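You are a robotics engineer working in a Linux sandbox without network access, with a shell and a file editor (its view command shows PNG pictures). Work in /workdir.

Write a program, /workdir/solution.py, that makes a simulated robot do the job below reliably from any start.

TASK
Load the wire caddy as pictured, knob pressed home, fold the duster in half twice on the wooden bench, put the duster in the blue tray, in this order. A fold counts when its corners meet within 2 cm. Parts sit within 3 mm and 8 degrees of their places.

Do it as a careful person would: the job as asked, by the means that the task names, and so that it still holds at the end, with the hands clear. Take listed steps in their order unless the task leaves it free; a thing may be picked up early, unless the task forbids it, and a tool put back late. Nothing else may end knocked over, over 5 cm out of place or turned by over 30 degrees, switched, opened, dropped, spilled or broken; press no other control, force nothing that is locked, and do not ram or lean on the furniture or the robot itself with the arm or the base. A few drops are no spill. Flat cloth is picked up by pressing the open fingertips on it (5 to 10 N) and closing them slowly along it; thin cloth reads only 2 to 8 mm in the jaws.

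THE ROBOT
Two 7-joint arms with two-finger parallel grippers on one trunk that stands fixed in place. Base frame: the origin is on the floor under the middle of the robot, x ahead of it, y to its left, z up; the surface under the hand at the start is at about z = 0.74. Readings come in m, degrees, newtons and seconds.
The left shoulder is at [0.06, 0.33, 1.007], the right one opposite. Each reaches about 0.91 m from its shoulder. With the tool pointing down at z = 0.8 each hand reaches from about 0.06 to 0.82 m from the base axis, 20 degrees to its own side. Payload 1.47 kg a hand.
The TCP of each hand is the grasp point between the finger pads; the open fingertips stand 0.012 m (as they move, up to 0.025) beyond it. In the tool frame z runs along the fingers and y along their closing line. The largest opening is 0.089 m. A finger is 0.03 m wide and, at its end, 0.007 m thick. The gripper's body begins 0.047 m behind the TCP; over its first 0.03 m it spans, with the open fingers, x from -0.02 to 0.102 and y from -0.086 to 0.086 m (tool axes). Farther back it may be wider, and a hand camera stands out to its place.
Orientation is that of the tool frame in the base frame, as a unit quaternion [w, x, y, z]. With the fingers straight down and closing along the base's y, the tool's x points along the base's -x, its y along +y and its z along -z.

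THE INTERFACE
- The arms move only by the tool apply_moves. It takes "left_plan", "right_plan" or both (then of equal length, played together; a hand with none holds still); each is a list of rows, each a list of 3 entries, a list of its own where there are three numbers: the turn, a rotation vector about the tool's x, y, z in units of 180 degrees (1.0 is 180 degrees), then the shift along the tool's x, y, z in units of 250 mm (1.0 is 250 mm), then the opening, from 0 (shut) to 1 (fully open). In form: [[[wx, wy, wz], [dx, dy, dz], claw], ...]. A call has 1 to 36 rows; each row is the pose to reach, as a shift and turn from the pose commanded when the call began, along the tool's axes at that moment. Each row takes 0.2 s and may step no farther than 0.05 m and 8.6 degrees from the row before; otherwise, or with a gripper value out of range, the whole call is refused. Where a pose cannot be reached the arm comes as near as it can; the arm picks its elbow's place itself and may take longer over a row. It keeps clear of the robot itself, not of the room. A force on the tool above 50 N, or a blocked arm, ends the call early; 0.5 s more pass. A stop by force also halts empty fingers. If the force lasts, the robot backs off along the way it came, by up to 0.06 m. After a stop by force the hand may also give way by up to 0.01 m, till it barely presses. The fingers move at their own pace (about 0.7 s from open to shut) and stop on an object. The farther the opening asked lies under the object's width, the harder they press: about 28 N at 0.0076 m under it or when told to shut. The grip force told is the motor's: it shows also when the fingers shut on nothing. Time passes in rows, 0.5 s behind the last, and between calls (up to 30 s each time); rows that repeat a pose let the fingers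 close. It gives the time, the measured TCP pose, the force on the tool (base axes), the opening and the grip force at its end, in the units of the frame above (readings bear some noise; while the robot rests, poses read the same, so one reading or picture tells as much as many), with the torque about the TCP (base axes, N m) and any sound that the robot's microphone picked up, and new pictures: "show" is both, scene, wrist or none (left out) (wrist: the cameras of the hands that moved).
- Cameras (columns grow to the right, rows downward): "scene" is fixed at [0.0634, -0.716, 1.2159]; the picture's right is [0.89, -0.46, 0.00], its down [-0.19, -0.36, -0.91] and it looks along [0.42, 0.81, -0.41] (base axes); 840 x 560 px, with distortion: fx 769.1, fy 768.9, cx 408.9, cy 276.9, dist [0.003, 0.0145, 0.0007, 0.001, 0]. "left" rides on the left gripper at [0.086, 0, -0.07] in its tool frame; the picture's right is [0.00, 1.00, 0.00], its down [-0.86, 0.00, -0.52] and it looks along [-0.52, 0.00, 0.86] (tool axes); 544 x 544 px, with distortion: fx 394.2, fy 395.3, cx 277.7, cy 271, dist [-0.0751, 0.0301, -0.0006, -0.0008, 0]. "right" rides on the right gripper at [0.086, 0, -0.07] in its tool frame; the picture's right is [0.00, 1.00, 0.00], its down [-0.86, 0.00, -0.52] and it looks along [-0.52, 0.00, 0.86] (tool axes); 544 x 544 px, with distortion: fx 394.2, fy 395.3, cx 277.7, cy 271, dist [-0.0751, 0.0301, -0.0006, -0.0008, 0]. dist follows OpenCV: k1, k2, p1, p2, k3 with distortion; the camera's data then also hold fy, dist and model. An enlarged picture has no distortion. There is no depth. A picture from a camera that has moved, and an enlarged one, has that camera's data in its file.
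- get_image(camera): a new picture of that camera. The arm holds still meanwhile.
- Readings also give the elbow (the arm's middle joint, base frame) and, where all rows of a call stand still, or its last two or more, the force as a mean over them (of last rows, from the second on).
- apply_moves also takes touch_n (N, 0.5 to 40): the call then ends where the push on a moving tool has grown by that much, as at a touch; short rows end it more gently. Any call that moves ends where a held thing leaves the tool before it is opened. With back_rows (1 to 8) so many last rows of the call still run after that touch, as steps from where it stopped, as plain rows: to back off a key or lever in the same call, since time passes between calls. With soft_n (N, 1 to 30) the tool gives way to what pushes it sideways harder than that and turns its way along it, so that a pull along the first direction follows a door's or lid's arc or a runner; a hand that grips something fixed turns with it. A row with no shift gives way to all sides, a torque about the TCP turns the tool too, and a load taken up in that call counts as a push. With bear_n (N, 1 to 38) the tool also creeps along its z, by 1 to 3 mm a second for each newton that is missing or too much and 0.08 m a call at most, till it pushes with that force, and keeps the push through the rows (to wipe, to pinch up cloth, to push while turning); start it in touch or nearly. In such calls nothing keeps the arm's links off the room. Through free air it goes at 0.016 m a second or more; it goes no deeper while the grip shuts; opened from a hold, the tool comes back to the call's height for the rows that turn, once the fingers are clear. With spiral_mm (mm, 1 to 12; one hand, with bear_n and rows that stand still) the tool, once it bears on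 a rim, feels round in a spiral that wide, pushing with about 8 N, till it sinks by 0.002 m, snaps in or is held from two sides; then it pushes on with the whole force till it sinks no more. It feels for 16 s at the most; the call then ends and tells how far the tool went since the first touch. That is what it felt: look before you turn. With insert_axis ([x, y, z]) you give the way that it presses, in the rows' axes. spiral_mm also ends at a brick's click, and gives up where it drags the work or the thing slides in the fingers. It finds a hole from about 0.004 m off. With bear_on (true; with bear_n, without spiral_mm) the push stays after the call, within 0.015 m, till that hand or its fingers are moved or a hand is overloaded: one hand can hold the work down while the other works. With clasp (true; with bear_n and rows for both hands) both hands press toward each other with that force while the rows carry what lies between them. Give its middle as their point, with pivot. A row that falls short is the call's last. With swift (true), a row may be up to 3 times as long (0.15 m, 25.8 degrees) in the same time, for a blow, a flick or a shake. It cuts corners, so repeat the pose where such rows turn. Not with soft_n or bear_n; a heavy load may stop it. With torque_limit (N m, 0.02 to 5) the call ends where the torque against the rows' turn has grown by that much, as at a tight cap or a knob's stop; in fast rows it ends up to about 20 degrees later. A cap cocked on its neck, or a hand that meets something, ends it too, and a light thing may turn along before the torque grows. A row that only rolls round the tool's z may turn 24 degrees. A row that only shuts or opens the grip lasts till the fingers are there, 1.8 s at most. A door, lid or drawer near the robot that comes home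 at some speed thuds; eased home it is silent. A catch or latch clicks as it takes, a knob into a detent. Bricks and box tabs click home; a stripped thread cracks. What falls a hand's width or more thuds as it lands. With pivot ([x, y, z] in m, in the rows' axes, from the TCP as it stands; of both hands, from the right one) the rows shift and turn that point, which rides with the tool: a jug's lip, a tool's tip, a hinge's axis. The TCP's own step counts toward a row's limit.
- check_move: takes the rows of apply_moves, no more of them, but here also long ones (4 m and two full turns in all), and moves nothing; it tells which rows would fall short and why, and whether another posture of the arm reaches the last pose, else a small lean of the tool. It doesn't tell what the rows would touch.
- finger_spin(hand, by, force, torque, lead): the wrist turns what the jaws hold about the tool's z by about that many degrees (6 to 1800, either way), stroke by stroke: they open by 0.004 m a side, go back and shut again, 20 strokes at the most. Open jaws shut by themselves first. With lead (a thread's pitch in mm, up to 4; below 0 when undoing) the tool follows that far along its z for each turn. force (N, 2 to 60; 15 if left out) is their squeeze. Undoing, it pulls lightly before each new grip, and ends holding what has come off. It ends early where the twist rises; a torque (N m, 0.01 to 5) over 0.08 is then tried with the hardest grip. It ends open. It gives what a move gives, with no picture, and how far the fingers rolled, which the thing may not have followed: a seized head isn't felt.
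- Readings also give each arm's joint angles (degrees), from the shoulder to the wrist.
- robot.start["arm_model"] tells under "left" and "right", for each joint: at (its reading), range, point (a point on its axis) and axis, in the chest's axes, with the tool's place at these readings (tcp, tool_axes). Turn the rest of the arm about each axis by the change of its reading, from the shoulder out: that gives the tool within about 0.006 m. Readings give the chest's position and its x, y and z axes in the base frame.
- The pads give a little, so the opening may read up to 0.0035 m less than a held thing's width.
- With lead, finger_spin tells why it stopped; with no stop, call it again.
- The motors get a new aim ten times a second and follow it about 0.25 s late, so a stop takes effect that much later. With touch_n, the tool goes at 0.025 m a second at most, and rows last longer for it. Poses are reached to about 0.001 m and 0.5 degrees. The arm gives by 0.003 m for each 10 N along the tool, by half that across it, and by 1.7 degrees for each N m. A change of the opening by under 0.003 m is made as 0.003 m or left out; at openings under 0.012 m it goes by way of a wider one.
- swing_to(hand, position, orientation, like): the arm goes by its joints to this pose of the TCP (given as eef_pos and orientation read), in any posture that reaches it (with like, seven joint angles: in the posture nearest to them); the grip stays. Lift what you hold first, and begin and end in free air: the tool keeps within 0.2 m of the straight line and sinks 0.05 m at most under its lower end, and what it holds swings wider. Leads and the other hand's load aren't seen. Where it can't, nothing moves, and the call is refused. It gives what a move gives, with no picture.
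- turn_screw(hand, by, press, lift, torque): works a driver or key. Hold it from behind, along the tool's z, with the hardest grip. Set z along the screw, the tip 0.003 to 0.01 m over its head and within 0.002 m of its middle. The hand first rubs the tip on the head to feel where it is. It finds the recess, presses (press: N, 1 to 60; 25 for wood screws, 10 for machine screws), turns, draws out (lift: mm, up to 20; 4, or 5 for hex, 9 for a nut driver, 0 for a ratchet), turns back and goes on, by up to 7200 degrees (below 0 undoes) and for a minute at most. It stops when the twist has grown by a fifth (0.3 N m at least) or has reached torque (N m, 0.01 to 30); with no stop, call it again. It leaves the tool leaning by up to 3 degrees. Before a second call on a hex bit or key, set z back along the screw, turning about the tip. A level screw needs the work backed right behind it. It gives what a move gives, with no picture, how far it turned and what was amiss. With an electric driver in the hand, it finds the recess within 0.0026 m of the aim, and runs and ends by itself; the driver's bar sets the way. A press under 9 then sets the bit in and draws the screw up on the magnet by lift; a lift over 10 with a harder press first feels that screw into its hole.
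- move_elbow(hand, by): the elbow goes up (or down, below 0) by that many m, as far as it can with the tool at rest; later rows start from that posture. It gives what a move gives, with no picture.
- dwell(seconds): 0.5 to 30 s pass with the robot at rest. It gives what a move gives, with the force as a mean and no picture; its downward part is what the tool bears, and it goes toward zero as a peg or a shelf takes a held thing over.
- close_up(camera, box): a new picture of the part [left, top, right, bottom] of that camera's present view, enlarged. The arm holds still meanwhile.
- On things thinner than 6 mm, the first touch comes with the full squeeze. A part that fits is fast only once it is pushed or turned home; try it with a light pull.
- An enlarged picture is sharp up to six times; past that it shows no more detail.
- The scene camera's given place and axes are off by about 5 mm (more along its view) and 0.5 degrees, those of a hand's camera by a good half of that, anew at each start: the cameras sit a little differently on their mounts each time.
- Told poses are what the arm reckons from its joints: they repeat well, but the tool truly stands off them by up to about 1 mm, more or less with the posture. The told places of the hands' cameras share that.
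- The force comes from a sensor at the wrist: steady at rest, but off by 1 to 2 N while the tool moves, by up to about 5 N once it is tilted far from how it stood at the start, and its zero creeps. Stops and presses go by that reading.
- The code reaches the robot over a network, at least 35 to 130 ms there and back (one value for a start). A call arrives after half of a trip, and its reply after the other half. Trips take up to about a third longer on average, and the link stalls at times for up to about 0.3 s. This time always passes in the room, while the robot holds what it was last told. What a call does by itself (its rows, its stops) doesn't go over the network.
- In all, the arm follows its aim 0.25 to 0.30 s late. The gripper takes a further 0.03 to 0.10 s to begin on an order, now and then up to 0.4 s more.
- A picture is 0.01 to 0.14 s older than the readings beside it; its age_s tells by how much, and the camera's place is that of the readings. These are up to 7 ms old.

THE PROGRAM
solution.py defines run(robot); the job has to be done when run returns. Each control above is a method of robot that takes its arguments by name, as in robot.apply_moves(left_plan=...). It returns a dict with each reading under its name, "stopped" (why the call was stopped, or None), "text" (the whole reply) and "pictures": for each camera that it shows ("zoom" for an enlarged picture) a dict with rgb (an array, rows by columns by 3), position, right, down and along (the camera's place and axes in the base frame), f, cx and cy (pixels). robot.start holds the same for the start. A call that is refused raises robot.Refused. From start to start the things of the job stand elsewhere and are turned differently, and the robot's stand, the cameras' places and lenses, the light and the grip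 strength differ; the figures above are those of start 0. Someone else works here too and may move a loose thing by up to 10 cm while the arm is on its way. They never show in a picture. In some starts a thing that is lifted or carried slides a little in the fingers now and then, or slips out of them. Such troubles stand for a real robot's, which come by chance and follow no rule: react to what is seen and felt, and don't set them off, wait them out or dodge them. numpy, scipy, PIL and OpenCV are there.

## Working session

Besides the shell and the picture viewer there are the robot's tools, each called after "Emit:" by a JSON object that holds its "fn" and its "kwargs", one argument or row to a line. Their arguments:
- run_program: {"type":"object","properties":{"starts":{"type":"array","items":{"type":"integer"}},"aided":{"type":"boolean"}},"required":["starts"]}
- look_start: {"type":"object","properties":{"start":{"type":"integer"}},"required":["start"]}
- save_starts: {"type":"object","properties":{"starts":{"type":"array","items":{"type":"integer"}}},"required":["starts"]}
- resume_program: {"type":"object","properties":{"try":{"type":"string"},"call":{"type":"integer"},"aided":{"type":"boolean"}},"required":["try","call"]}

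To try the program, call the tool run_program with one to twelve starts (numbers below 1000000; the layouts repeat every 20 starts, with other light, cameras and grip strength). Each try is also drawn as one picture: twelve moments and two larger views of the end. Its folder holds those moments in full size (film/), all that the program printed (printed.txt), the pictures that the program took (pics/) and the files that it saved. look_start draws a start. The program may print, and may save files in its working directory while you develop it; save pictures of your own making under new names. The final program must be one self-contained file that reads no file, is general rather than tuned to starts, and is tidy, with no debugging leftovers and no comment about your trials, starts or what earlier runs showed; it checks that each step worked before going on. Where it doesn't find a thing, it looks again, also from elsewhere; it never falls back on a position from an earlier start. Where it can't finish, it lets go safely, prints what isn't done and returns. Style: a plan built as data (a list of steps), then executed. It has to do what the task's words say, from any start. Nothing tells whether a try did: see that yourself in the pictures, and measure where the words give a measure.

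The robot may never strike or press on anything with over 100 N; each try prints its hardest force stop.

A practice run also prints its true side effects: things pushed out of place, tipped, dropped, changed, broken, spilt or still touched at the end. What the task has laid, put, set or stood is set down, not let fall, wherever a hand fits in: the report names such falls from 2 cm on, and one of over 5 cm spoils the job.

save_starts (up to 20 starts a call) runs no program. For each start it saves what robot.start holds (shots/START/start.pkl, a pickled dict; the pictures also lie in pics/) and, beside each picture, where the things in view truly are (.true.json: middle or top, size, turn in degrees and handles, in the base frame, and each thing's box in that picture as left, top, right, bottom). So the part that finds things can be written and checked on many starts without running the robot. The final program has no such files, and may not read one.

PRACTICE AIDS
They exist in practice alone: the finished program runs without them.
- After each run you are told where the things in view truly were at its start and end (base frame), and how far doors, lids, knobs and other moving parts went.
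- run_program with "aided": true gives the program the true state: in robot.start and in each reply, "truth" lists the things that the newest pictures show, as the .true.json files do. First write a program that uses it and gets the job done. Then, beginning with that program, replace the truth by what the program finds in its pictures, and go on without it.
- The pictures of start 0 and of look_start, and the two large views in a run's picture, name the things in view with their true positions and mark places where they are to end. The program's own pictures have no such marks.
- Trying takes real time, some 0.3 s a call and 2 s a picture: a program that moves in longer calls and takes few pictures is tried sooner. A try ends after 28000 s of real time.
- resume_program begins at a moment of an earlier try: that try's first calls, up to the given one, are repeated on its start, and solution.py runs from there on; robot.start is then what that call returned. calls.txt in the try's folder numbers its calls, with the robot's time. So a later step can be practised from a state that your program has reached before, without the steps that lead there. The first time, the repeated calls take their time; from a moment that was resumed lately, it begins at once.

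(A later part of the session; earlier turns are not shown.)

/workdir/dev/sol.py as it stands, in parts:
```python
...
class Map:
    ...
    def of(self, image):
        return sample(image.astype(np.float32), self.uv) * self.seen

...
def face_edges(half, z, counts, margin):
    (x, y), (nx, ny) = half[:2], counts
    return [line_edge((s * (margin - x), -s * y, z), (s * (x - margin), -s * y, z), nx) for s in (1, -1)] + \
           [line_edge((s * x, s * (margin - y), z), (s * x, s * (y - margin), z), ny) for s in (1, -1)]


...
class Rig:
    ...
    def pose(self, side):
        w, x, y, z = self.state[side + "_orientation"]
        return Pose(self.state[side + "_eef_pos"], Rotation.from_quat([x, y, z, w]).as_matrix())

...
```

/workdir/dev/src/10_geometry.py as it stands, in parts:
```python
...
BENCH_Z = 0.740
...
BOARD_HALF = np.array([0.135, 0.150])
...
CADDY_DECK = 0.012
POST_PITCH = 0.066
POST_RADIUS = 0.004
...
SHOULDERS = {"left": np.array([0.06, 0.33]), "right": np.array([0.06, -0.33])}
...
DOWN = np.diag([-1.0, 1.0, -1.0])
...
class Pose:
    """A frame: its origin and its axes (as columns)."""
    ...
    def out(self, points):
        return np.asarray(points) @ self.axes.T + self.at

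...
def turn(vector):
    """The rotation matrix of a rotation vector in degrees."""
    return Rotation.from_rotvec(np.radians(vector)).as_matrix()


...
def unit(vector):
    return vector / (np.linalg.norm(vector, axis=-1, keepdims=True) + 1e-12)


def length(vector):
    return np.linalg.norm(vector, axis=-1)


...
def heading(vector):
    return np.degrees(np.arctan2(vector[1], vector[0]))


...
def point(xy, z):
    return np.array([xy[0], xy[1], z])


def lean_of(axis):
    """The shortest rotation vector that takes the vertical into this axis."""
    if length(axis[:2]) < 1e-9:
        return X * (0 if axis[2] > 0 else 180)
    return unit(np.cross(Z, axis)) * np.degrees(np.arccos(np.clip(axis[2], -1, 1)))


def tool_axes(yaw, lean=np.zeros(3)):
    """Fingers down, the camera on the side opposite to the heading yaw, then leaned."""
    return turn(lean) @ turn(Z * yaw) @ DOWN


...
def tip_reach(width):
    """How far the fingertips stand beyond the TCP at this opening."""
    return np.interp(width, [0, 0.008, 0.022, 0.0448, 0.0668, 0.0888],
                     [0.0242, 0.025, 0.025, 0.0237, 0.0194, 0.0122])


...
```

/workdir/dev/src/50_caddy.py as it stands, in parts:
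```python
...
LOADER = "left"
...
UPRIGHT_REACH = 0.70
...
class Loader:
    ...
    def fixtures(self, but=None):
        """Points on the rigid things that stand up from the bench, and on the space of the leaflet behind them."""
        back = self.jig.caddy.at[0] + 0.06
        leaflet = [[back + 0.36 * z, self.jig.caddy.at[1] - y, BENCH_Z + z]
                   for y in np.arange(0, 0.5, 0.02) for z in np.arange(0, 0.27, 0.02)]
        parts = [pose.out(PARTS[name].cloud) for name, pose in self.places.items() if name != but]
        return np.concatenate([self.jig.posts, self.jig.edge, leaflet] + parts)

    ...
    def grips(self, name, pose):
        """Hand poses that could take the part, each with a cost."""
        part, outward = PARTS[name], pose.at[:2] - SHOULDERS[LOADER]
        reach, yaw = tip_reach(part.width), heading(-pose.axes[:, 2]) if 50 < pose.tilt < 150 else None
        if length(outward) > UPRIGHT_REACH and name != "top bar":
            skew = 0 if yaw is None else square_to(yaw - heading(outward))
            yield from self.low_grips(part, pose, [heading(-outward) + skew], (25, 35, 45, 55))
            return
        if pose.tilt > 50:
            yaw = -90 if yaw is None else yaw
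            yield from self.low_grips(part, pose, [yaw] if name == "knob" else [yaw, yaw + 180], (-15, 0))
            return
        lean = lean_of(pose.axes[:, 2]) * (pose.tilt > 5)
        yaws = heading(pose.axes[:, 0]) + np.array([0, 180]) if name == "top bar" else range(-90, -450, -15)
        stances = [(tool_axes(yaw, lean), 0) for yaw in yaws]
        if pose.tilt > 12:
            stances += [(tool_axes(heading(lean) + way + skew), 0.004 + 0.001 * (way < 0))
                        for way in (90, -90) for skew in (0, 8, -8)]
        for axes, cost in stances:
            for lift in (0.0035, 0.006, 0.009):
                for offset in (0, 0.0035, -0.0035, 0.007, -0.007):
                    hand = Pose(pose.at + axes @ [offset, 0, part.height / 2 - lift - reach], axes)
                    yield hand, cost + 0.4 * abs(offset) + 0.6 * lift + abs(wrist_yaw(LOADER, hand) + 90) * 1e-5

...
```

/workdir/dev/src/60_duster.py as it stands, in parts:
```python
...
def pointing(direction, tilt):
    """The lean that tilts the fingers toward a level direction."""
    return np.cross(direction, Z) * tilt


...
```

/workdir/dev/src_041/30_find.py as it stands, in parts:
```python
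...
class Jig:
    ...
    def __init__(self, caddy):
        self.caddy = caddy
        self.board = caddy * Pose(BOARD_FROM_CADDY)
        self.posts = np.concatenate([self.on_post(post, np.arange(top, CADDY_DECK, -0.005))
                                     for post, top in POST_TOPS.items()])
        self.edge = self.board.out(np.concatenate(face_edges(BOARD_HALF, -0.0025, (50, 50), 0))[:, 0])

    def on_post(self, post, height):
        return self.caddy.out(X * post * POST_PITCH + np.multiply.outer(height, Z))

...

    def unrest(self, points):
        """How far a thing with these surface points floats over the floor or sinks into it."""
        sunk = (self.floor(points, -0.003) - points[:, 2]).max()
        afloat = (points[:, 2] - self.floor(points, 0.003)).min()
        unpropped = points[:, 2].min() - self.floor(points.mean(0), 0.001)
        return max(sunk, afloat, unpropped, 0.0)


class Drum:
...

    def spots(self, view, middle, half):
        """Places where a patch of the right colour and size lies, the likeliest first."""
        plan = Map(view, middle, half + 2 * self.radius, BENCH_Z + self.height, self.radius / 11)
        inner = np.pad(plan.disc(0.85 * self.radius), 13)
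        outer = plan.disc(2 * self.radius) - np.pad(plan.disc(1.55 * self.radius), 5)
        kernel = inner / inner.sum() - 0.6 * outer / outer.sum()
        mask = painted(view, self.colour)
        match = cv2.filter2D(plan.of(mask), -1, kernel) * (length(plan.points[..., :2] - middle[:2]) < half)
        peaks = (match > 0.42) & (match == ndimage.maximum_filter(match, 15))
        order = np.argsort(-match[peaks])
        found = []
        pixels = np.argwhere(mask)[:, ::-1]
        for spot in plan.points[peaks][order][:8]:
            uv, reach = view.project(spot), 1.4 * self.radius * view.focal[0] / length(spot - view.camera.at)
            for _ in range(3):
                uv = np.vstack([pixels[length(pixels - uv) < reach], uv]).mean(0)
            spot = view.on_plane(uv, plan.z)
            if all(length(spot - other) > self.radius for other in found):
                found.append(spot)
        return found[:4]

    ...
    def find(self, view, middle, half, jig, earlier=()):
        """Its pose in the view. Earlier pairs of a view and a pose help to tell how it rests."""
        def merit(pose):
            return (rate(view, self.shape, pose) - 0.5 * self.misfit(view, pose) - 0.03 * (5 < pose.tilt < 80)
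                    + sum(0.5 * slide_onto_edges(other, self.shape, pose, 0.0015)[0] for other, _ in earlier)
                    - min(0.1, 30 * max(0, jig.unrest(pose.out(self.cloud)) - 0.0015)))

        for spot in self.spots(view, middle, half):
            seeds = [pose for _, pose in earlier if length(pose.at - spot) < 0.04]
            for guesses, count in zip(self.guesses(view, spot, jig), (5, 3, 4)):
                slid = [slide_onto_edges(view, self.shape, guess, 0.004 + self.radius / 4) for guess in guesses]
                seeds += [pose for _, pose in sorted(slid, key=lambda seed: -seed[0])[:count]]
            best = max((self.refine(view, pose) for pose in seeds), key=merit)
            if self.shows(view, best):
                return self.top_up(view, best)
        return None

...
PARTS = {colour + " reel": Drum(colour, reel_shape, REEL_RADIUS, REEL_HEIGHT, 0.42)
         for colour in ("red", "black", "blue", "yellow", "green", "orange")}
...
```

```bash
cd /workdir/dev; cat src/60_duster.py
```

```text
# ---------------------------------------------------------------- finding the duster and the tray

DUSTER_SIDE = 0.266
FLAT, HALF, QUARTER = (0.269, 0.269), (0.138, 0.270), (0.135, 0.137)
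LAYER = 0.005
TRAY_SIDE, TRAY_FLOOR, TRAY_RIM = 0.215, 0.744, 0.765
SPACING = 0.002

Corner = namedtuple("Corner", "index at ahead behind flaw")


class Cloth:
    """The duster's outline on the bench, anticlockwise and evenly spaced, and the rectangle round it."""

    def __init__(self, outline, creased, shade_at):
        self.creased, self.smooth, self.shade_at = creased, creased < 0.015, shade_at
        if cv2.contourArea(np.float32(outline), True) < 0:
            outline = outline[::-1]
        outline = ndimage.gaussian_filter1d(outline, 1.5, axis=0, mode="wrap")
        along = np.r_[0, np.cumsum(length(np.roll(outline, -1, 0) - outline))]
        stations = np.arange(0, along[-1], SPACING)
        self.outline = np.stack([np.interp(stations, along[:-1], outline[:, k], period=along[-1]) for k in (0, 1)]
                                + [0 * stations], 1)
        self.area = area_of(outline)
        middle, angle, _ = rectangle_of(outline)
        self.frame = Pose(point(middle, 0), turn(Z * square_to(angle)))
        self.size = np.ptp(self.frame.into(self.outline), axis=0)[:2]

    def corner(self, far, left):
        """The outline's outermost point toward one corner of the rectangle; far and left are 1 or -1."""
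        return self.outline[(self.frame.into(self.outline) @ [far, left, 0]).argmax()]

    def rim(self, outward, beside):
        """The outline's outermost point in a direction, on the line through a point."""
        abreast = self.outline[abs((self.outline - beside) @ np.cross(Z, outward)) < 0.012]
        reach = (abreast - beside) @ outward
        return point(beside, 0) + outward * np.median(reach[reach > reach.max() - 0.01])

    def sides(self):
        """The widths at both ends along x, then those along y."""
        widths = []
        for way, other, extent in ((0, 1, self.size[1]), (1, 0, self.size[0])):
            outward = self.frame.axes[:, way]
            for end in (1, -1):
                beside = self.frame.at + self.frame.axes[:, other] * end * max(extent / 2 - 0.025, 0)
                widths.append((self.rim(outward, beside) - self.rim(-outward, beside)) @ outward)
        return np.reshape(widths, (2, 2))

    def is_block(self, size, slack=0.012):
        """Whether it lies as a full, smooth rectangle of this size along x and y."""
        gaps = [length(self.corner(*signs) - self.frame.out(point(self.size / 2 * signs, 0)))
                for signs in ((1, 1), (1, -1), (-1, 1), (-1, -1))]
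        return (np.all(abs(self.sides().T - size) < slack) and np.all(self.size < np.add(size, 2 * slack))
                and max(gaps) < 0.022 and self.smooth)

    def ledge(self, outward, beside):
        """How far the upper layer ends within the rim, on the line through a point; its edge shows as a dark line."""
        depths, rim = np.arange(0.0035, 0.035, 0.0005), self.rim(outward, beside)
        strip = rim + np.arange(-0.012, 0.0121, 0.002)[:, None, None] * np.cross(Z, outward) - depths[:, None] * outward
        shade = self.shade_at(strip).mean(0)
        rise = shade[6:] - shade[:-6]
        return depths[3 + rise.argmax()] if rise.max() > 0.08 else 0.0

    def corners(self):
        """Points of the outline that could be the cloth's own corners: sharp and about square."""
        count = len(self.outline)
        ahead, behind = (unit(np.roll(self.outline, -way * 12, 0) - self.outline) for way in (1, -1))
        angles = np.degrees(np.arctan2(np.cross(ahead, behind)[:, 2], (ahead * behind).sum(1))) % 360
        found = []
        for index in np.flatnonzero((angles < 128) & (angles == ndimage.minimum_filter1d(angles, 17, mode="wrap"))):
            arms = [self.outline[(index + way * np.arange(4, 15)) % count] for way in (1, -1)]
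            ways = [unit(arm[-3:].mean(0) - arm[:3].mean(0)) for arm in arms]
            angle = np.degrees(np.arccos(ways[0] @ ways[1]))
            if 25 < angle < 140:
                meet = np.linalg.solve(np.stack([ways[0], -ways[1]], 1)[:2], (arms[1].mean(0) - arms[0].mean(0))[:2])
                blunt = length(arms[0].mean(0) + meet[0] * ways[0] - self.outline[index])
                found.append(Corner(index, self.outline[index], *ways, abs(angle - 90) / 20 + blunt / 0.002))
        return found

    def hems(self, near_only):
        """Pairs of corners with one whole side of the cloth between them, the likeliest first."""
        pairs = []
        for first in self.corners():
            for second in self.corners():
                along = (second.index - first.index) % len(self.outline) * SPACING
                chord = second.at - first.at
                near = chord[1] < 0
                if 0.21 < along < 0.30 and 0.215 < length(chord) < DUSTER_SIDE + 0.012 and (near or not near_only):
                    flaw = first.flaw + second.flaw + abs(along - DUSTER_SIDE) / 0.012 + 3.5 * unit(chord)[0] ** 2 + near
                    pairs.append((flaw, first, second))
        return [pair[1:] for pair in sorted(pairs, key=lambda pair: pair[0])]

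    def shows_in(self, view, near, z):
        """Whether the view shows the outline round a point where it was."""
        inward = np.cross(Z, unit(np.roll(self.outline, -3, 0) - np.roll(self.outline, 3, 0)))
        close = length(self.outline[:, :2] - near[:2]) < 0.045
        margin = 0.008 if self.smooth else 0.016
        inside, outside = (self.outline[close] + way * margin * inward[close] + Z * z for way in (1, -1))
        return share_painted(view, "duster", inside) > 0.7 and share_painted(view, "duster", outside, False) < 0.35


def find_cloth(view, middle, z):
    """The duster as the view shows it at height z, and whether all of it is in the picture."""
    plan = Map(view, middle, 0.36, z, 0.001)
    patches = plan.patches(plan.of(painted(view, "duster")) > 0.5, thinnest=0.004, gaps=0.004)
    if not patches or area_of(patches[0]) < 0.005:
        return None, False
    inside = cv2.fillPoly(np.zeros(plan.seen.shape, np.uint8), [np.int32((patches[0] - plan.origin)[:, ::-1] / 0.001)], 1)
    inside = cv2.erode(inside, plan.disc(0.024)) > 0
    shade = np.log(view.rgb[..., 1] + 15)
    creases = cv2.morphologyEx(plan.of(shade), cv2.MORPH_BLACKHAT, plan.disc(0.006)) > 0.12
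    cloth = Cloth(patches[0], (creases & inside).sum() / max(inside.sum(), 1),
                  lambda points: sample(shade, view.project(points + Z * z)))
    halo = cloth.outline + 0.006 * unit(cloth.outline - cloth.frame.at) + Z * z
    return cloth, view.sees(halo).mean() > 0.99


def find_tray(view, middle, jig):
    """The tray's frame, on its floor; the fingers and the duster may hide a part of it."""
    plan = Map(view, middle, 0.36, TRAY_RIM, 0.003)
    blue = plan.of(painted(view, "blue", True)) * (jig.floor(plan.points, 0.02) == BENCH_Z)
    hidden = cv2.dilate(plan.of(painted(view, "duster", True) | (view.value < 45)), plan.disc(0.006))
    other = plan.seen * (1 - blue) * (1 - hidden)
    offsets = np.stack(np.meshgrid(*[np.arange(-56, 57) * plan.cell] * 2, [0], indexing="ij"), -1)[:, :, 0]
    best, best_merit = None, 0.2
    for angle in range(-44, 45, 2):
        square = np.clip((TRAY_SIDE / 2 - abs(offsets @ turn(Z * angle)).max(-1)) / plan.cell + 0.5, 0, 1)
        merit = cv2.filter2D(blue - 3 * other, -1, square / square.sum(), borderType=cv2.BORDER_CONSTANT)
        merit -= 0.1 * length(plan.points[..., :2] - middle[:2])
        if merit.max() > best_merit:
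            best_merit = merit.max()
            best = Pose(point(plan.points.reshape(-1, 3)[merit.argmax()], TRAY_FLOOR), turn(Z * angle))
    return best


# ---------------------------------------------------------------- folding

CLEAR_Z = 0.90
ROUNDS = 6
FACING = {"left": -90, "right": -270}
LIFTING = [(-0.02, 0.29), (-0.185, 0.29), (-0.185, 0.253)]
DRAWING = [(-0.095, 0.223), (0.089, 0.03), (0.109, 0.012)]
LANDING_TILTS = (22, 18, 14, 10, 6)
PINCH_HOVER, PINCH_OPENING, PINCH_WIDTH = 0.06, 0.040, 0.002
EDGE_BITE, TOP_BITE = 0.028, 0.052
PINCH_TILT, PINCH_FORCE = 4, 7
TRAY_LOOKOUTS = [(-0.04, -0.64), (0.0, -0.48), (0.0, -0.76), (0.12, -0.62)]

Grip = namedtuple("Grip", "hand inward inset")
Scoop = namedtuple("Scoop", "layers height bite aside tilt force least")
TWO_LAYERS = Scoop(layers=2, height=0.007, bite=0.039, aside=0.012, tilt=28, force=7, least=0.0055)
FOUR_LAYERS = Scoop(layers=3, height=0.012, bite=0.046, aside=0.008, tilt=36, force=8, least=0.0078)
Fold = namedtuple("Fold", "layers insets overhang slack")
FIRST_FOLD = Fold(layers=1, insets={"left": 0.004, "right": 0.0}, overhang=0.042, slack=0.014)
SECOND_FOLD = Fold(layers=2, insets={"left": 0.0}, overhang=0.042, slack=0.0)


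def pointing(direction, tilt):
    """The lean that tilts the fingers toward a level direction."""
    return np.cross(direction, Z) * tilt


def by_tips(tips, yaw, lean=np.zeros(3), width=0.008):
    """The hand's pose with its fingertips at a point."""
    return along_fingers(Pose(tips, tool_axes(yaw, lean)), -tip_reach(width))


def tips_of(hand):
    return along_fingers(hand, tip_reach(0.008)).at


def pinch_pose(side, edge, inward, yaw, bite=EDGE_BITE):
    """The open hand with its inner finger by the bite within the edge; leaned sideways if that is far to reach."""
    tips = point(edge + inward * (bite - PINCH_OPENING / 2), BENCH_Z + LAYER + 0.002)
    hands = [by_tips(tips, yaw, pointing(inward, PINCH_TILT) + inward * sideways, PINCH_OPENING)
             for sideways in (0, 3, -3, 6, -6, 9, -9)]
    return min(hands, key=lambda hand: strain(side, hand.moved(Z * PINCH_HOVER)))


def scoop_stages(edge, inward, yaw, scoop):
    """Poses and openings by which one finger pins a stack while the other slides under its edge."""
    for width in np.arange(scoop.height / np.sin(np.radians(scoop.tilt)) - 0.007, scoop.bite + 0.012, 0.0034)[::-1]:
        tilt = np.arcsin(scoop.height / (width + 0.007))
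        tips = point(edge + inward * (scoop.bite - width / 2 * np.cos(tilt)), BENCH_Z + scoop.height - width / 2 * np.sin(tilt))
        yield by_tips(tips, yaw, pointing(inward, np.degrees(tilt)), width), width


def arc_pose(start, end, yaw, first_lean, last_lean, share):
    """The hand part of the way along the arch that its fingertips follow in a fold."""
    tips = start + (end - start) * (1 - np.cos(np.pi * share)) / 2 + Z * 0.08 * np.sin(np.pi * share)
    return by_tips(tips, yaw, (1 - share) * first_lean + share * last_lean)


class Folder:
    """Spreads the duster, folds it and lays it in the tray."""

    def __init__(self, rig, loader):
        self.rig, self.loader = rig, loader
        self.tray, self.last_seen, self.laid_out = None, None, 0.0

    # ---- looking

    def park(self, *sides):
        for side in sides:
            if not self.rig.is_at(side, PARKED[side], 0.03):
                self.rig.move(side, *self.rig.way_over(side, PARKED[side], CLEAR_Z + 0.04))
                self.rig.unwind(side)

    def look_down(self, side, xy):
        """A view from straight above a point, the other hand out of the way."""
        rig, lookout = self.rig, camera_over(point(xy, BENCH_Z) - X * 0.08, 0.46, -180, 10)
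        self.park(*set(SHOULDERS) - {side})
        if not rig.is_at(side, lookout, 0.07):
            rig.opening[side] = FULL_WIDTH
            rig.move(side, *rig.way_over(side, lookout, CLEAR_Z))
            rig.unwind(side)
        return rig.look(side)

    def see_tray(self):
        jig = self.loader.jig
        known = [] if self.tray is None else [self.tray.at[:2]]
        for xy in known + [jig.board.at[:2] + offset for offset in TRAY_LOOKOUTS]:
            view = self.look_down("right", xy)
            self.tray = find_tray(view, xy, jig)
            if self.tray is not None:
                return view
        raise Setback("the tray is not in sight")

    def spot(self):
        """The middle of the free bench between the board, the tray, the leaflet and the front edge."""
        board = self.loader.jig.board.at
        left, right = board[1] - BOARD_HALF[0], self.tray.at[1] + 0.54 * TRAY_SIDE
        spot = np.array([board[0] - 0.022, max((left + right) / 2, left - 0.21), 0])
        farthest = by_tips(spot + [0.145, -0.105, BENCH_Z + PINCH_HOVER], 90)
        return spot - X * min(strain("right", farthest), 0.016)

    def see(self, layers=1):
        """The duster's whole outline."""
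        if self.tray is None:
            self.see_tray()
        xy = self.spot() if self.last_seen is None else self.last_seen
        others = [self.spot() + Y * shift for shift in (0.0, -0.3, 0.25)]
        for _ in range(6):
            view = self.look_down("left" if xy[1] > -0.12 else "right", xy)
            cloth, whole = find_cloth(view, xy, BENCH_Z + layers * LAYER)
            if cloth is None and not others:
                break
            if whole or cloth is not None and length(cloth.frame.at[:2] - xy[:2]) < 0.02:
                self.last_seen = cloth.frame.at
                return cloth
            xy = others.pop(0) if cloth is None else cloth.frame.at
        raise Setback("the duster is not in sight")

    # ---- handling

    def carry(self, ways, step=0.03):
        if not self.rig.play(ways, step):
            raise Setback(f"the hands were stopped ({self.rig.state['stopped']})")
        for side, way in ways.items():
            if not self.rig.is_at(side, way[-1], 0.025):
                raise Setback(f"the {side} hand does not reach {np.round(way[-1].at, 2)}")

    def holding(self, sides, least=PINCH_WIDTH):
        if min(self.rig.width(side) for side in sides) < least:
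            raise Setback("the duster is not in the fingers")

    def come_down(self, cloth, hands, opening, layers, force):
        """Brings the open hands to their poses at the duster's edge, after a last look at it."""
        rig = self.rig
        self.park(*set(SHOULDERS) - set(hands))
        hovers = {side: hand.moved(Z * PINCH_HOVER) for side, hand in hands.items()}
        rig.opening.update({side: opening for side in hands})
        self.carry({side: [rig.pose(side).at_height(max(CLEAR_Z, rig.pose(side).at[2])), hover.at_height(CLEAR_Z), hover]
                    for side, hover in hovers.items()}, ROW_STEP)
        if not all(rig.is_at(side, hover, 0.005) for side, hover in hovers.items()):
            self.carry({side: [hover] for side, hover in hovers.items()})
        for side, hover in hovers.items():
            if not rig.is_at(side, hover, 0.008):
                raise Setback(f"the {side} hand does not reach the duster")
            if not cloth.shows_in(rig.look(side), tips_of(hover), BENCH_Z + layers * LAYER):
                raise Setback("the duster is no longer where it was")
        self.carry({side: [hand.moved(Z * 0.025)] for side, hand in hands.items()}, 0.02)
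        rig.play({side: [hand] for side, hand in hands.items()}, 0.005, touch_n=force)

    def pinch(self, cloth, grips, layers=1):
        """Takes the cloth: the outer finger sweeps it against the inner one, which keeps its place."""
        self.come_down(cloth, {side: grip.hand for side, grip in grips.items()}, PINCH_OPENING, layers, PINCH_FORCE)
        widths = [PINCH_OPENING] * 2 + list(np.linspace(PINCH_OPENING, 0, 8)[1:]) + [0] * 2
        creep = {side: [grip.inward * (PINCH_OPENING - max(width, LAYER)) / 2 for width in widths]
                 for side, grip in grips.items()}
        self.rig.fingers({side: widths for side in grips}, creep, bear_n=PINCH_FORCE)
        self.holding(grips)

    def scoop(self, cloth, side, inward, scoop):
        """Takes all layers of the folded duster together, near the middle of one end."""
        rig, ahead = self.rig, cloth.frame.axes[:, 0]
        stages = list(scoop_stages(cloth.rim(-inward, cloth.frame.at - ahead * scoop.aside), inward, heading(-ahead), scoop))
        self.come_down(cloth, {side: stages[0][0]}, stages[0][1], scoop.layers, 12)
        rig.fingers({side: [stages[0][1]] * 3}, bear_n=scoop.force)
        rise = Z * (rig.pose(side).at - stages[0][0].at)
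        rig.apply({side + "_plan": [rig.row(side, hand.moved(rise), width) for hand, width in stages[1:]]}, {})
        rig.fingers({side: [0.004, 0]})
        self.holding([side], scoop.least)

    def release(self, sides, opening=0.036):
        """Opens the fingers and draws them out along their length."""
        rig = self.rig
        rig.fingers({side: [0.6 * opening, opening, opening] for side in sides})
        outs = {side: along_fingers(rig.pose(side), -0.05) for side in sides}
        rig.play({side: [along_fingers(out, 0.025), out, out.at_height(max(CLEAR_Z, out.at[2]))]
                  for side, out in outs.items()}, 0.02)
        for side in sides:
            rig.rise(side, CLEAR_Z)

    def recover(self):
        """After a setback: lowers what the hands still hold onto the bench, and lets go."""
        rig = self.rig
        shut = [side for side in SHOULDERS if rig.opening[side] == 0]
        if any(rig.width(side) > PINCH_WIDTH for side in shut):
            rig.play({side: [rig.pose(side).at_height(min(rig.pose(side).at[2], BENCH_Z + 0.055))] for side in shut}, 0.02)
        if shut:
            self.release(shut)

    # ---- spreading

    def has_room(self, side, hand, width=PINCH_OPENING):
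        rim = np.concatenate(face_edges([TRAY_SIDE / 2] * 2, TRAY_RIM - TRAY_FLOOR, (40, 40), 0))[:, 0]
        obstacles = np.concatenate([self.loader.fixtures(), self.tray.out(rim)])
        return (strain(side, hand.moved(Z * PINCH_HOVER)) < 0.004 and wrist_free(side, hand, 165)
                and self.loader.clearance(hand.moved(Z * 0.003), width, obstacles) > 0)

    def hem_grip(self, side, corner, hem, inset, yaw, bite):
        """A grip by one of the hems that leave a corner, or None if the hand has no room there."""
        inward = toward(yaw + 90) * np.sign(np.cross(hem, corner.ahead + corner.behind)[2])
        hand = pinch_pose(side, corner.at + hem * inset, inward, yaw, bite)
        return Grip(hand, inward, inset) if self.has_room(side, hand) else None

    def corner_grip(self, side, corner, hem, chord, bites):
        """A grip on a corner from which the hand can turn to face the other one along the chord."""
        middle = heading(corner.at[:2] - SHOULDERS[side]) - 180
        for bite, (inset, swing) in product(bites, ((0.024, 30), (0.030, 15), (0.036, 10))):
            yaw = heading(chord) + np.clip(wrap(heading(hem) - heading(chord)), -swing, swing)
            yaw = np.clip(FACING[side] + wrap(yaw - FACING[side]), middle - 160, middle + 160)
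            grip = self.hem_grip(side, corner, hem, inset, yaw, bite)
            if grip is not None and abs(wrap(yaw - heading(chord))) < 45:
                return grip
        return None

    def take_hem(self, cloth, hem, bites):
        """Lays the duster out by the two ends of a hem, if both hands have room there."""
        first, second = hem
        ends = sorted([(first, first.ahead, second.at - first.at), (second, second.behind, first.at - second.at)],
                      key=lambda end: end[0].at[1])
        grips = {side: self.corner_grip(side, *end, bites) for side, end in zip(("right", "left"), ends)}
        if all(grips.values()):
            self.lay_out(cloth, grips)
        return all(grips.values())

    def drag(self, cloth, hem):
        """Draws a hem's right corner some way toward its place, with whichever hand can take it."""
        corner = min(hem, key=lambda corner: corner.at[1])
        way = self.spot() + [0.08, -0.14, 0] - corner.at
        choices = product((0.024, 0.036, 0.050, 0.065), ("right", "left"), (corner.ahead, corner.behind))
        for inset, side, edge in choices if length(way) > 0.03 else ():
            grip = self.hem_grip(side, corner, edge, inset, heading(edge), EDGE_BITE)
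            if grip is not None:
                self.pinch(cloth, {side: grip})
                start = self.rig.pose(side)
                end = start.moved(unit(way) * min(length(way), 0.08))
                self.carry({side: [start.moved(Z * 0.012), end.moved(Z * 0.012), end.moved(Z * 0.004)]}, 0.02)
                self.release([side])
                return True
        return False

    def lay_out(self, cloth, grips):
        """Lifts the duster by two corners till it hangs free, and draws it out flat on the bench."""
        self.pinch(cloth, grips)
        spot = self.spot()

        def stretched(side, *stations):
            way = 1 if side == "left" else -1
            return [by_tips(spot + [x, way * (0.128 - grips[side].inset), BENCH_Z + height], FACING[side])
                    for x, height in stations]

        self.carry({side: [self.rig.pose(side).moved(Z * 0.08)] + stretched(side, *LIFTING) for side in grips})
        self.holding(grips)
        self.carry({side: stretched(side, *DRAWING) for side in grips}, 0.016)
        self.last_seen, self.laid_out = spot, cloth.area
        self.release(grips)

    def trail(self, side):
        """Lifts the duster with one hand till it hangs free, and draws it out toward that hand's side."""
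        rig, spot, way = self.rig, self.spot(), Y * (1 if side == "left" else -1)
        high, drawn, low = (by_tips(spot + way * along + Z * (BENCH_Z + height), -180, pointing(-way, tilt))
                            for along, height, tilt in ((-0.20, 0.385, 45), (0.12, 0.035, 20), (0.14, 0.014, 20)))
        rig.move(side, rig.pose(side).at_height(1.05), high, step=0.03)
        self.holding([side])
        self.carry({side: [drawn, low]}, 0.02)
        self.last_seen = spot
        self.release([side])

    def shake_out(self, cloth):
        """Takes the duster's top layer at its outermost tip, so that the rest falls open."""
        middle = cloth.outline.mean(0)
        for tip in sorted(cloth.outline[::4], key=lambda tip: -length(tip - middle - [0.02, 0.02, 0])):
            inward = unit(middle - tip)
            for side, square in product(SHOULDERS, (90, -90)):
                hand = pinch_pose(side, tip, inward, heading(inward) + square, TOP_BITE)
                if self.has_room(side, hand):
                    self.pinch(cloth, {side: Grip(hand, inward, 0)})
                    return self.trail(side)
        raise Setback("neither hand has room to take the duster")

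    def open_further(self, cloth, stubborn):
        """One move toward a flat duster: by a whole hem where one shows, or else by any tip."""
        doubled = cloth.smooth and cloth.area < 0.045
        for hem in cloth.hems(near_only=doubled or stubborn)[:2]:
            if not doubled and (self.take_hem(cloth, hem, [EDGE_BITE]) or self.drag(cloth, hem)):
                return
            if self.take_hem(cloth, hem, [TOP_BITE] if doubled else [EDGE_BITE, TOP_BITE]):
                return
        self.shake_out(cloth)

    def spread(self):
        """Gets the duster to lie flat; where laying it out has gained nothing, it is taken by its other side."""
        for _ in range(ROUNDS):
            cloth = self.see()
            if cloth.is_block(FLAT):
                return
            stubborn, self.laid_out = abs(cloth.area - self.laid_out) < 0.004, 0.0
            self.open_further(cloth, stubborn)
        raise Setback("the duster does not lie flat")

    # ---- folding

    def fold_over(self, cloth, way, fold):
        """Lays the held edge on the opposite one, draws the slack out of the upper half, and lets go."""
        rig, sides = self.rig, list(fold.insets)
        starts, taken = {side: rig.pose(side) for side in sides}, rig.width(sides[0])
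        goals = {side: cloth.rim(way, tips_of(starts[side])) + np.cross(Z, way) * fold.insets[side] for side in sides}

        def arc(side, sixteenths, landing, drawn=0.0):
            start, (yaw, lean) = tips_of(starts[side]), yaw_and_lean(starts[side].axes)
            end = point(goals[side] - way * (fold.overhang - drawn), BENCH_Z + fold.layers * LAYER + 0.012)
            return [arc_pose(start, end, yaw, lean, pointing(-way, landing - 220 * drawn), k / 16) for k in sixteenths]

        tilts = {side: min(LANDING_TILTS, key=lambda tilt: strain(side, along_fingers(arc(side, [16], tilt)[0], -0.05)))
                 for side in sides}
        self.carry({side: arc(side, range(1, 13), tilts[side]) for side in sides})
        self.holding(sides)
        if fold.layers > 1 and rig.width(sides[0]) < min(0.0073, taken - 0.0015):
            self.carry({side: arc(side, range(11, 0, -1), tilts[side]) for side in sides})
            self.release(sides)
            raise Undone("a layer of the duster has slipped out of the fingers")
        for side in sides:
            goals[side] += way * self.edge_shift(rig.look(side), goals[side], way, fold.layers)
        self.carry({side: arc(side, range(13, 17), tilts[side]) + arc(side, [16], tilts[side], fold.slack)
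                    for side in sides}, 0.01)
        self.release(sides)

    @staticmethod
    def edge_shift(view, expected, way, layers):
        """How far the lying edge is beyond where it was expected."""
        across, along = np.arange(-0.05, 0.051, 0.005), np.arange(-0.03, 0.0301, 0.0005)
        points = point(expected, BENCH_Z + layers * LAYER) + across[:, None, None] * np.cross(Z, way) + along[:, None] * way
        uv = view.project(points)
        cloth = sample(np.float32(painted(view, "duster")), uv) > 0.5
        clear = (sample(view.free, uv) > 0.5).all(1) & cloth[:, :6].all(1) & ~cloth[:, -6:].any(1)
        return np.median(along[0] + cloth[clear].sum(1) * 0.0005) if clear.sum() > 2 else 0.0

    def fold_once(self):
        """Lays the far edge on the near one, with both hands."""
        cloth = self.see()
        if not cloth.is_block(FLAT):
            raise Undone("the duster does not lie flat")
        ahead, left = cloth.frame.axes[:, 0], cloth.frame.axes[:, 1]
        self.pinch(cloth, {side: Grip(pinch_pose(side, cloth.rim(ahead, cloth.corner(1, way) - left * way * 0.03), -ahead,
                                                 heading(-way * left)), -ahead, 0.03)
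                           for side, way in (("left", 1), ("right", -1))})
        self.fold_over(cloth, -ahead, FIRST_FOLD)

    def fold_twice(self):
        """Lays the left end on the right one."""
        cloth = self.see(2)
        ahead, left = cloth.frame.axes[:, 0], cloth.frame.axes[:, 1]
        if not cloth.is_block(HALF) or max(cloth.ledge(-ahead, cloth.corner(-1, way) - left * way * 0.026)
                                           for way in (1, -1)) > 0.0125:
            raise Undone("the first fold is not even")
        self.scoop(cloth, "left", -left, TWO_LAYERS)
        self.fold_over(cloth, -left, SECOND_FOLD)
        folded, near_hem = self.see(3), cloth.frame.at - ahead * 0.045
        if not folded.is_block(QUARTER):
            raise Undone("the second fold is not even")
        in_place = abs((folded.frame.at - cloth.frame.at) @ ahead) < 0.006
        if in_place and 0.006 < (cloth.rim(-left, near_hem) - folded.rim(-left, near_hem)) @ left < 0.03:
            raise Undone("the upper half of the duster reaches beyond the lower one")

    # ---- putting away

    def over_tray(self, y, height):
        return by_tips(self.tray.out([-FOUR_LAYERS.aside, y, height]), heading(-self.tray.axes[:, 0]),
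                       pointing(self.tray.axes[:, 1], 36))

    def overlap(self, cloth):
        """Which points of the duster's outline lie within the tray's rim."""
        return abs(self.tray.into(cloth.outline)[:, :2]).max(1) < TRAY_SIDE / 2

    def put_in_tray(self):
        """Carries the folded duster over the tray and draws it out on the tray's floor."""
        rig, cloth = self.rig, self.see(3)
        if not cloth.is_block(QUARTER):
            raise Undone("the second fold is not even")
        self.see_tray()
        if self.overlap(cloth).all():
            return
        if self.overlap(cloth).any():
            raise Undone("the duster lies on the tray's rim")
        self.scoop(cloth, "right", cloth.frame.axes[:, 1], FOUR_LAYERS)
        self.carry({"right": [rig.pose("right").moved(rise) for rise in ([0, 0.03, 0.07], [0, 0.04, 0.14])]}, 0.025)
        for _ in range(3):
            self.carry({"right": [self.over_tray(0.06, 0.15)]}, 0.025)
            self.holding(["right"], FOUR_LAYERS.least - 0.001)
            expected = self.tray
            self.tray = find_tray(rig.look("right"), expected.at, self.loader.jig) or expected
            if length(self.tray.at - expected.at) < 0.012:
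                self.tray = expected
                break
        self.carry({"right": [self.over_tray(0.06, 0.10), self.over_tray(-0.02, 0.025), self.over_tray(-0.033, 0.014)]},
                   0.012)
        self.last_seen = self.tray.at
        upper = rig.pose("right").axes[:, 1] * np.sign(rig.pose("right").axes[2, 1])
        rig.fingers({"right": [0.016, 0.024, 0.030]}, {"right": [upper * shift for shift in (0.002, 0.006, 0.009)]})
        self.release(["right"], 0.030)

    def check_tray(self):
        cloth = find_cloth(self.see_tray(), self.tray.at, TRAY_FLOOR + 3 * LAYER)[0]
        if cloth is None or not self.overlap(cloth).all():
            raise Undone("the duster does not lie in the tray")
        if not cloth.is_block(QUARTER):
            raise Undone("the duster has not stayed folded")
        self.park(*SHOULDERS)
```

```bash
cd /workdir/dev; cp -r src src_043; python3 - <<'E'
import re
def sub(f,a,b,n=1):
    s=open('src/'+f).read(); assert s.count(a)>=1,(f,a); assert n!=1 or s.count(a)==1,(f,a,s.count(a)); open('src/'+f,'w').write(s.replace(a,b))
P='''def pointing(direction, tilt):
    """The lean that tilts the fingers toward a level direction."""
    return np.cross(direction, Z) * tilt


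'''
sub('60_duster.py',P,'')
sub('10_geometry.py','def tool_axes(yaw',P+'def tool_axes(yaw')
sub('10_geometry.py','POST_PITCH = 0.066','LEAFLET_BEHIND_CADDY = 0.06\nPOST_PITCH = 0.066')
sub('30_find.py','''        self.edge = self.board.out(np.concatenate(face_edges(BOARD_HALF, -0.0025, (50, 50), 0))[:, 0])
''','''        self.edge = self.board.out(np.concatenate(face_edges(BOARD_HALF, -0.0025, (50, 50), 0))[:, 0])
        self.leaflet = np.array([point(caddy.at + [LEAFLET_BEHIND_CADDY + 0.36 * z, -y, 0], BENCH_Z + z)
                                 for y in np.arange(0, 0.5, 0.02) for z in np.arange(0, 0.27, 0.02)])
''')
sub('30_find.py','''    def unrest(self, points):''','''    def screened(self, at):
        """Whether these points lie behind the leaflet, where its printed parts would seem to be."""
        return (at[..., 0] > self.caddy.at[0] + LEAFLET_BEHIND_CADDY + 0.02) & (at[..., 1] < self.caddy.at[1] - 0.02)

    def unrest(self, points):''')
sub('30_find.py','def spots(self, view, middle, half):','def spots(self, view, middle, half, jig):')
sub('30_find.py','''        match = cv2.filter2D(plan.of(mask), -1, kernel) * (length(plan.points[..., :2] - middle[:2]) < half)
''','''        searched = (length(plan.points[..., :2] - middle[:2]) < half) & ~jig.screened(plan.points)
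        match = cv2.filter2D(plan.of(mask), -1, kernel) * searched
''')
sub('30_find.py','self.spots(view, middle, half):','self.spots(view, middle, half, jig):')
sub('50_caddy.py','''        back = self.jig.caddy.at[0] + 0.06
        leaflet = [[back + 0.36 * z, self.jig.caddy.at[1] - y, BENCH_Z + z]
                   for y in np.arange(0, 0.5, 0.02) for z in np.arange(0, 0.27, 0.02)]
''','')
sub('50_caddy.py','[self.jig.posts, self.jig.edge, leaflet]','[self.jig.posts, self.jig.edge, self.jig.leaflet]')
s=open('src/50_caddy.py').read()
a=s.index('    @staticmethod\n    def low_grips'); b=s.index('        lean = lean_of(pose.axes[:, 2]) * (pose.tilt > 5)')
s=s[:a]+'''    @staticmethod
    def low_grips(part, pose, stances):
        """Hand poses with these axes whose fingertips go just past the part's middle, each with a cost."""
        below = part.radius if pose.lying else part.height / 2
        for axes, depth, offset in product(stances, (0.55 * below, 0.3 * below), (0.004, 0, 0.008, -0.004, -0.008)):
            wrong_end = part.keyed and axes[:, 0] @ pose.axes[:, 2] < 0.5 * pose.lying - 2 * (not pose.lying)
            yield (Pose(pose.at + axes @ [offset, 0, depth - tip_reach(part.width)], axes),
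                   0.3 * abs(offset - 0.004) - 0.6 * depth + 0.004 * axes[2, 0] + 0.006 * wrong_end)

    def grips(self, name, pose):
        """Hand poses that could take the part, each with a cost."""
        part, outward = PARTS[name], point(pose.at[:2] - SHOULDERS[LOADER], 0)
        reach = tip_reach(part.width)
        yaws = heading(-pose.axes[:, 2]) + np.array([0, 180]) if pose.lying else [-90]
        if length(outward) > UPRIGHT_REACH and name != "top bar":
            far_yaws = yaws if pose.lying else heading(-outward) + np.array([0, 25, -25])
            yield from self.low_grips(part, pose, [tool_axes(yaw, pointing(unit(outward), tilt))
                                                   for yaw in far_yaws for tilt in FAR_TILTS])
        if pose.tilt > 50:
            yield from self.low_grips(part, pose, [turn(Z * yaw) @ turn(Y * slant) @ DOWN
                                                   for yaw in yaws for slant in (-15, 0)])
            return
'''+s[b:]
open('src/50_caddy.py','w').write(s)
E
sed -n 128,185p src/50_caddy.py
```

```text
    def clearance(self, hand, width, obstacles):
        """The least room round the hand, or how far it would go into something."""
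        boxes = hand_boxes(width)
        near = hand.into(obstacles[length(obstacles - hand.at) < 0.26])
        room = min(box_distance(near, low, high).min(initial=1) for low, high in boxes)
        tip, gap = tip_reach(width - FINGER_ROOM), width / 2
        low_points = [[x, s * y, tip] for x in (-FINGER_HALF, 0, FINGER_HALF) for s in (1, -1)
                      for y in (gap - FINGER_ROOM / 2, gap + 0.009)]
        low_points = hand.out(np.concatenate([low_points] + [box_corners(*box) for box in boxes[4:]]))
        above = (low_points[:, 2] - self.jig.floor(low_points, 0.0015)).min()
        return room if above > 0.001 else min(room, above - 0.002)

    @staticmethod
    def low_grips(part, pose, stances):
        """Hand poses with these axes whose fingertips go just past the part's middle, each with a cost."""
        below = part.radius if pose.lying else part.height / 2
        for axes, depth, offset in product(stances, (0.55 * below, 0.3 * below), (0.004, 0, 0.008, -0.004, -0.008)):
            wrong_end = part.keyed and axes[:, 0] @ pose.axes[:, 2] < 0.5 * pose.lying - 2 * (not pose.lying)
            yield (Pose(pose.at + axes @ [offset, 0, depth - tip_reach(part.width)], axes),
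                   0.3 * abs(offset - 0.004) - 0.6 * depth + 0.004 * axes[2, 0] + 0.006 * wrong_end)

    def grips(self, name, pose):
        """Hand poses that could take the part, each with a cost."""
        part, outward = PARTS[name], point(pose.at[:2] - SHOULDERS[LOADER], 0)
        reach = tip_reach(part.width)
        yaws = heading(-pose.axes[:, 2]) + np.array([0, 180]) if pose.lying else [-90]
        if length(outward) > UPRIGHT_REACH and name != "top bar":
            far_yaws = yaws if pose.lying else heading(-outward) + np.array([0, 25, -25])
            yield from self.low_grips(part, pose, [tool_axes(yaw, pointing(unit(outward), tilt))
                                                   for yaw in far_yaws for tilt in FAR_TILTS])
        if pose.tilt > 50:
            yield from self.low_grips(part, pose, [turn(Z * yaw) @ turn(Y * slant) @ DOWN
                                                   for yaw in yaws for slant in (-15, 0)])
            return
        lean = lean_of(pose.axes[:, 2]) * (pose.tilt > 5)
        yaws = heading(pose.axes[:, 0]) + np.array([0, 180]) if name == "top bar" else range(-90, -450, -15)
        stances = [(tool_axes(yaw, lean), 0) for yaw in yaws]
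        if pose.tilt > 12:
            stances += [(tool_axes(heading(lean) + way + skew), 0.004 + 0.001 * (way < 0))
                        for way in (90, -90) for skew in (0, 8, -8)]
        for axes, cost in stances:
            for lift in (0.0035, 0.006, 0.009):
                for offset in (0, 0.0035, -0.0035, 0.007, -0.007):
                    hand = Pose(pose.at + axes @ [offset, 0, part.height / 2 - lift - reach], axes)
                    yield hand, cost + 0.4 * abs(offset) + 0.6 * lift + abs(wrist_yaw(LOADER, hand) + 90) * 1e-5

    def best_grip(self, name, pose):
        obstacles, width = self.obstacles(name), PARTS[name].width + FINGER_ROOM
        grips = [(hand, cost + 0.05 * (not wrist_free(LOADER, hand))
                  + max(strain(LOADER, hand), strain(LOADER, along_fingers(hand, -HOVER))))
                 for hand, cost in self.grips(name, pose)]
        best, best_merit = None, -np.inf
        for hand, cost in sorted(grips, key=lambda grip: grip[1]):
            if 0.006 - cost > best_merit:
                room = self.clearance(hand, width, obstacles)
                merit = min(room, 0.006) + 3 * min(room, 0) - cost
                if merit > best_merit:
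                    best, best_merit = hand, merit
```

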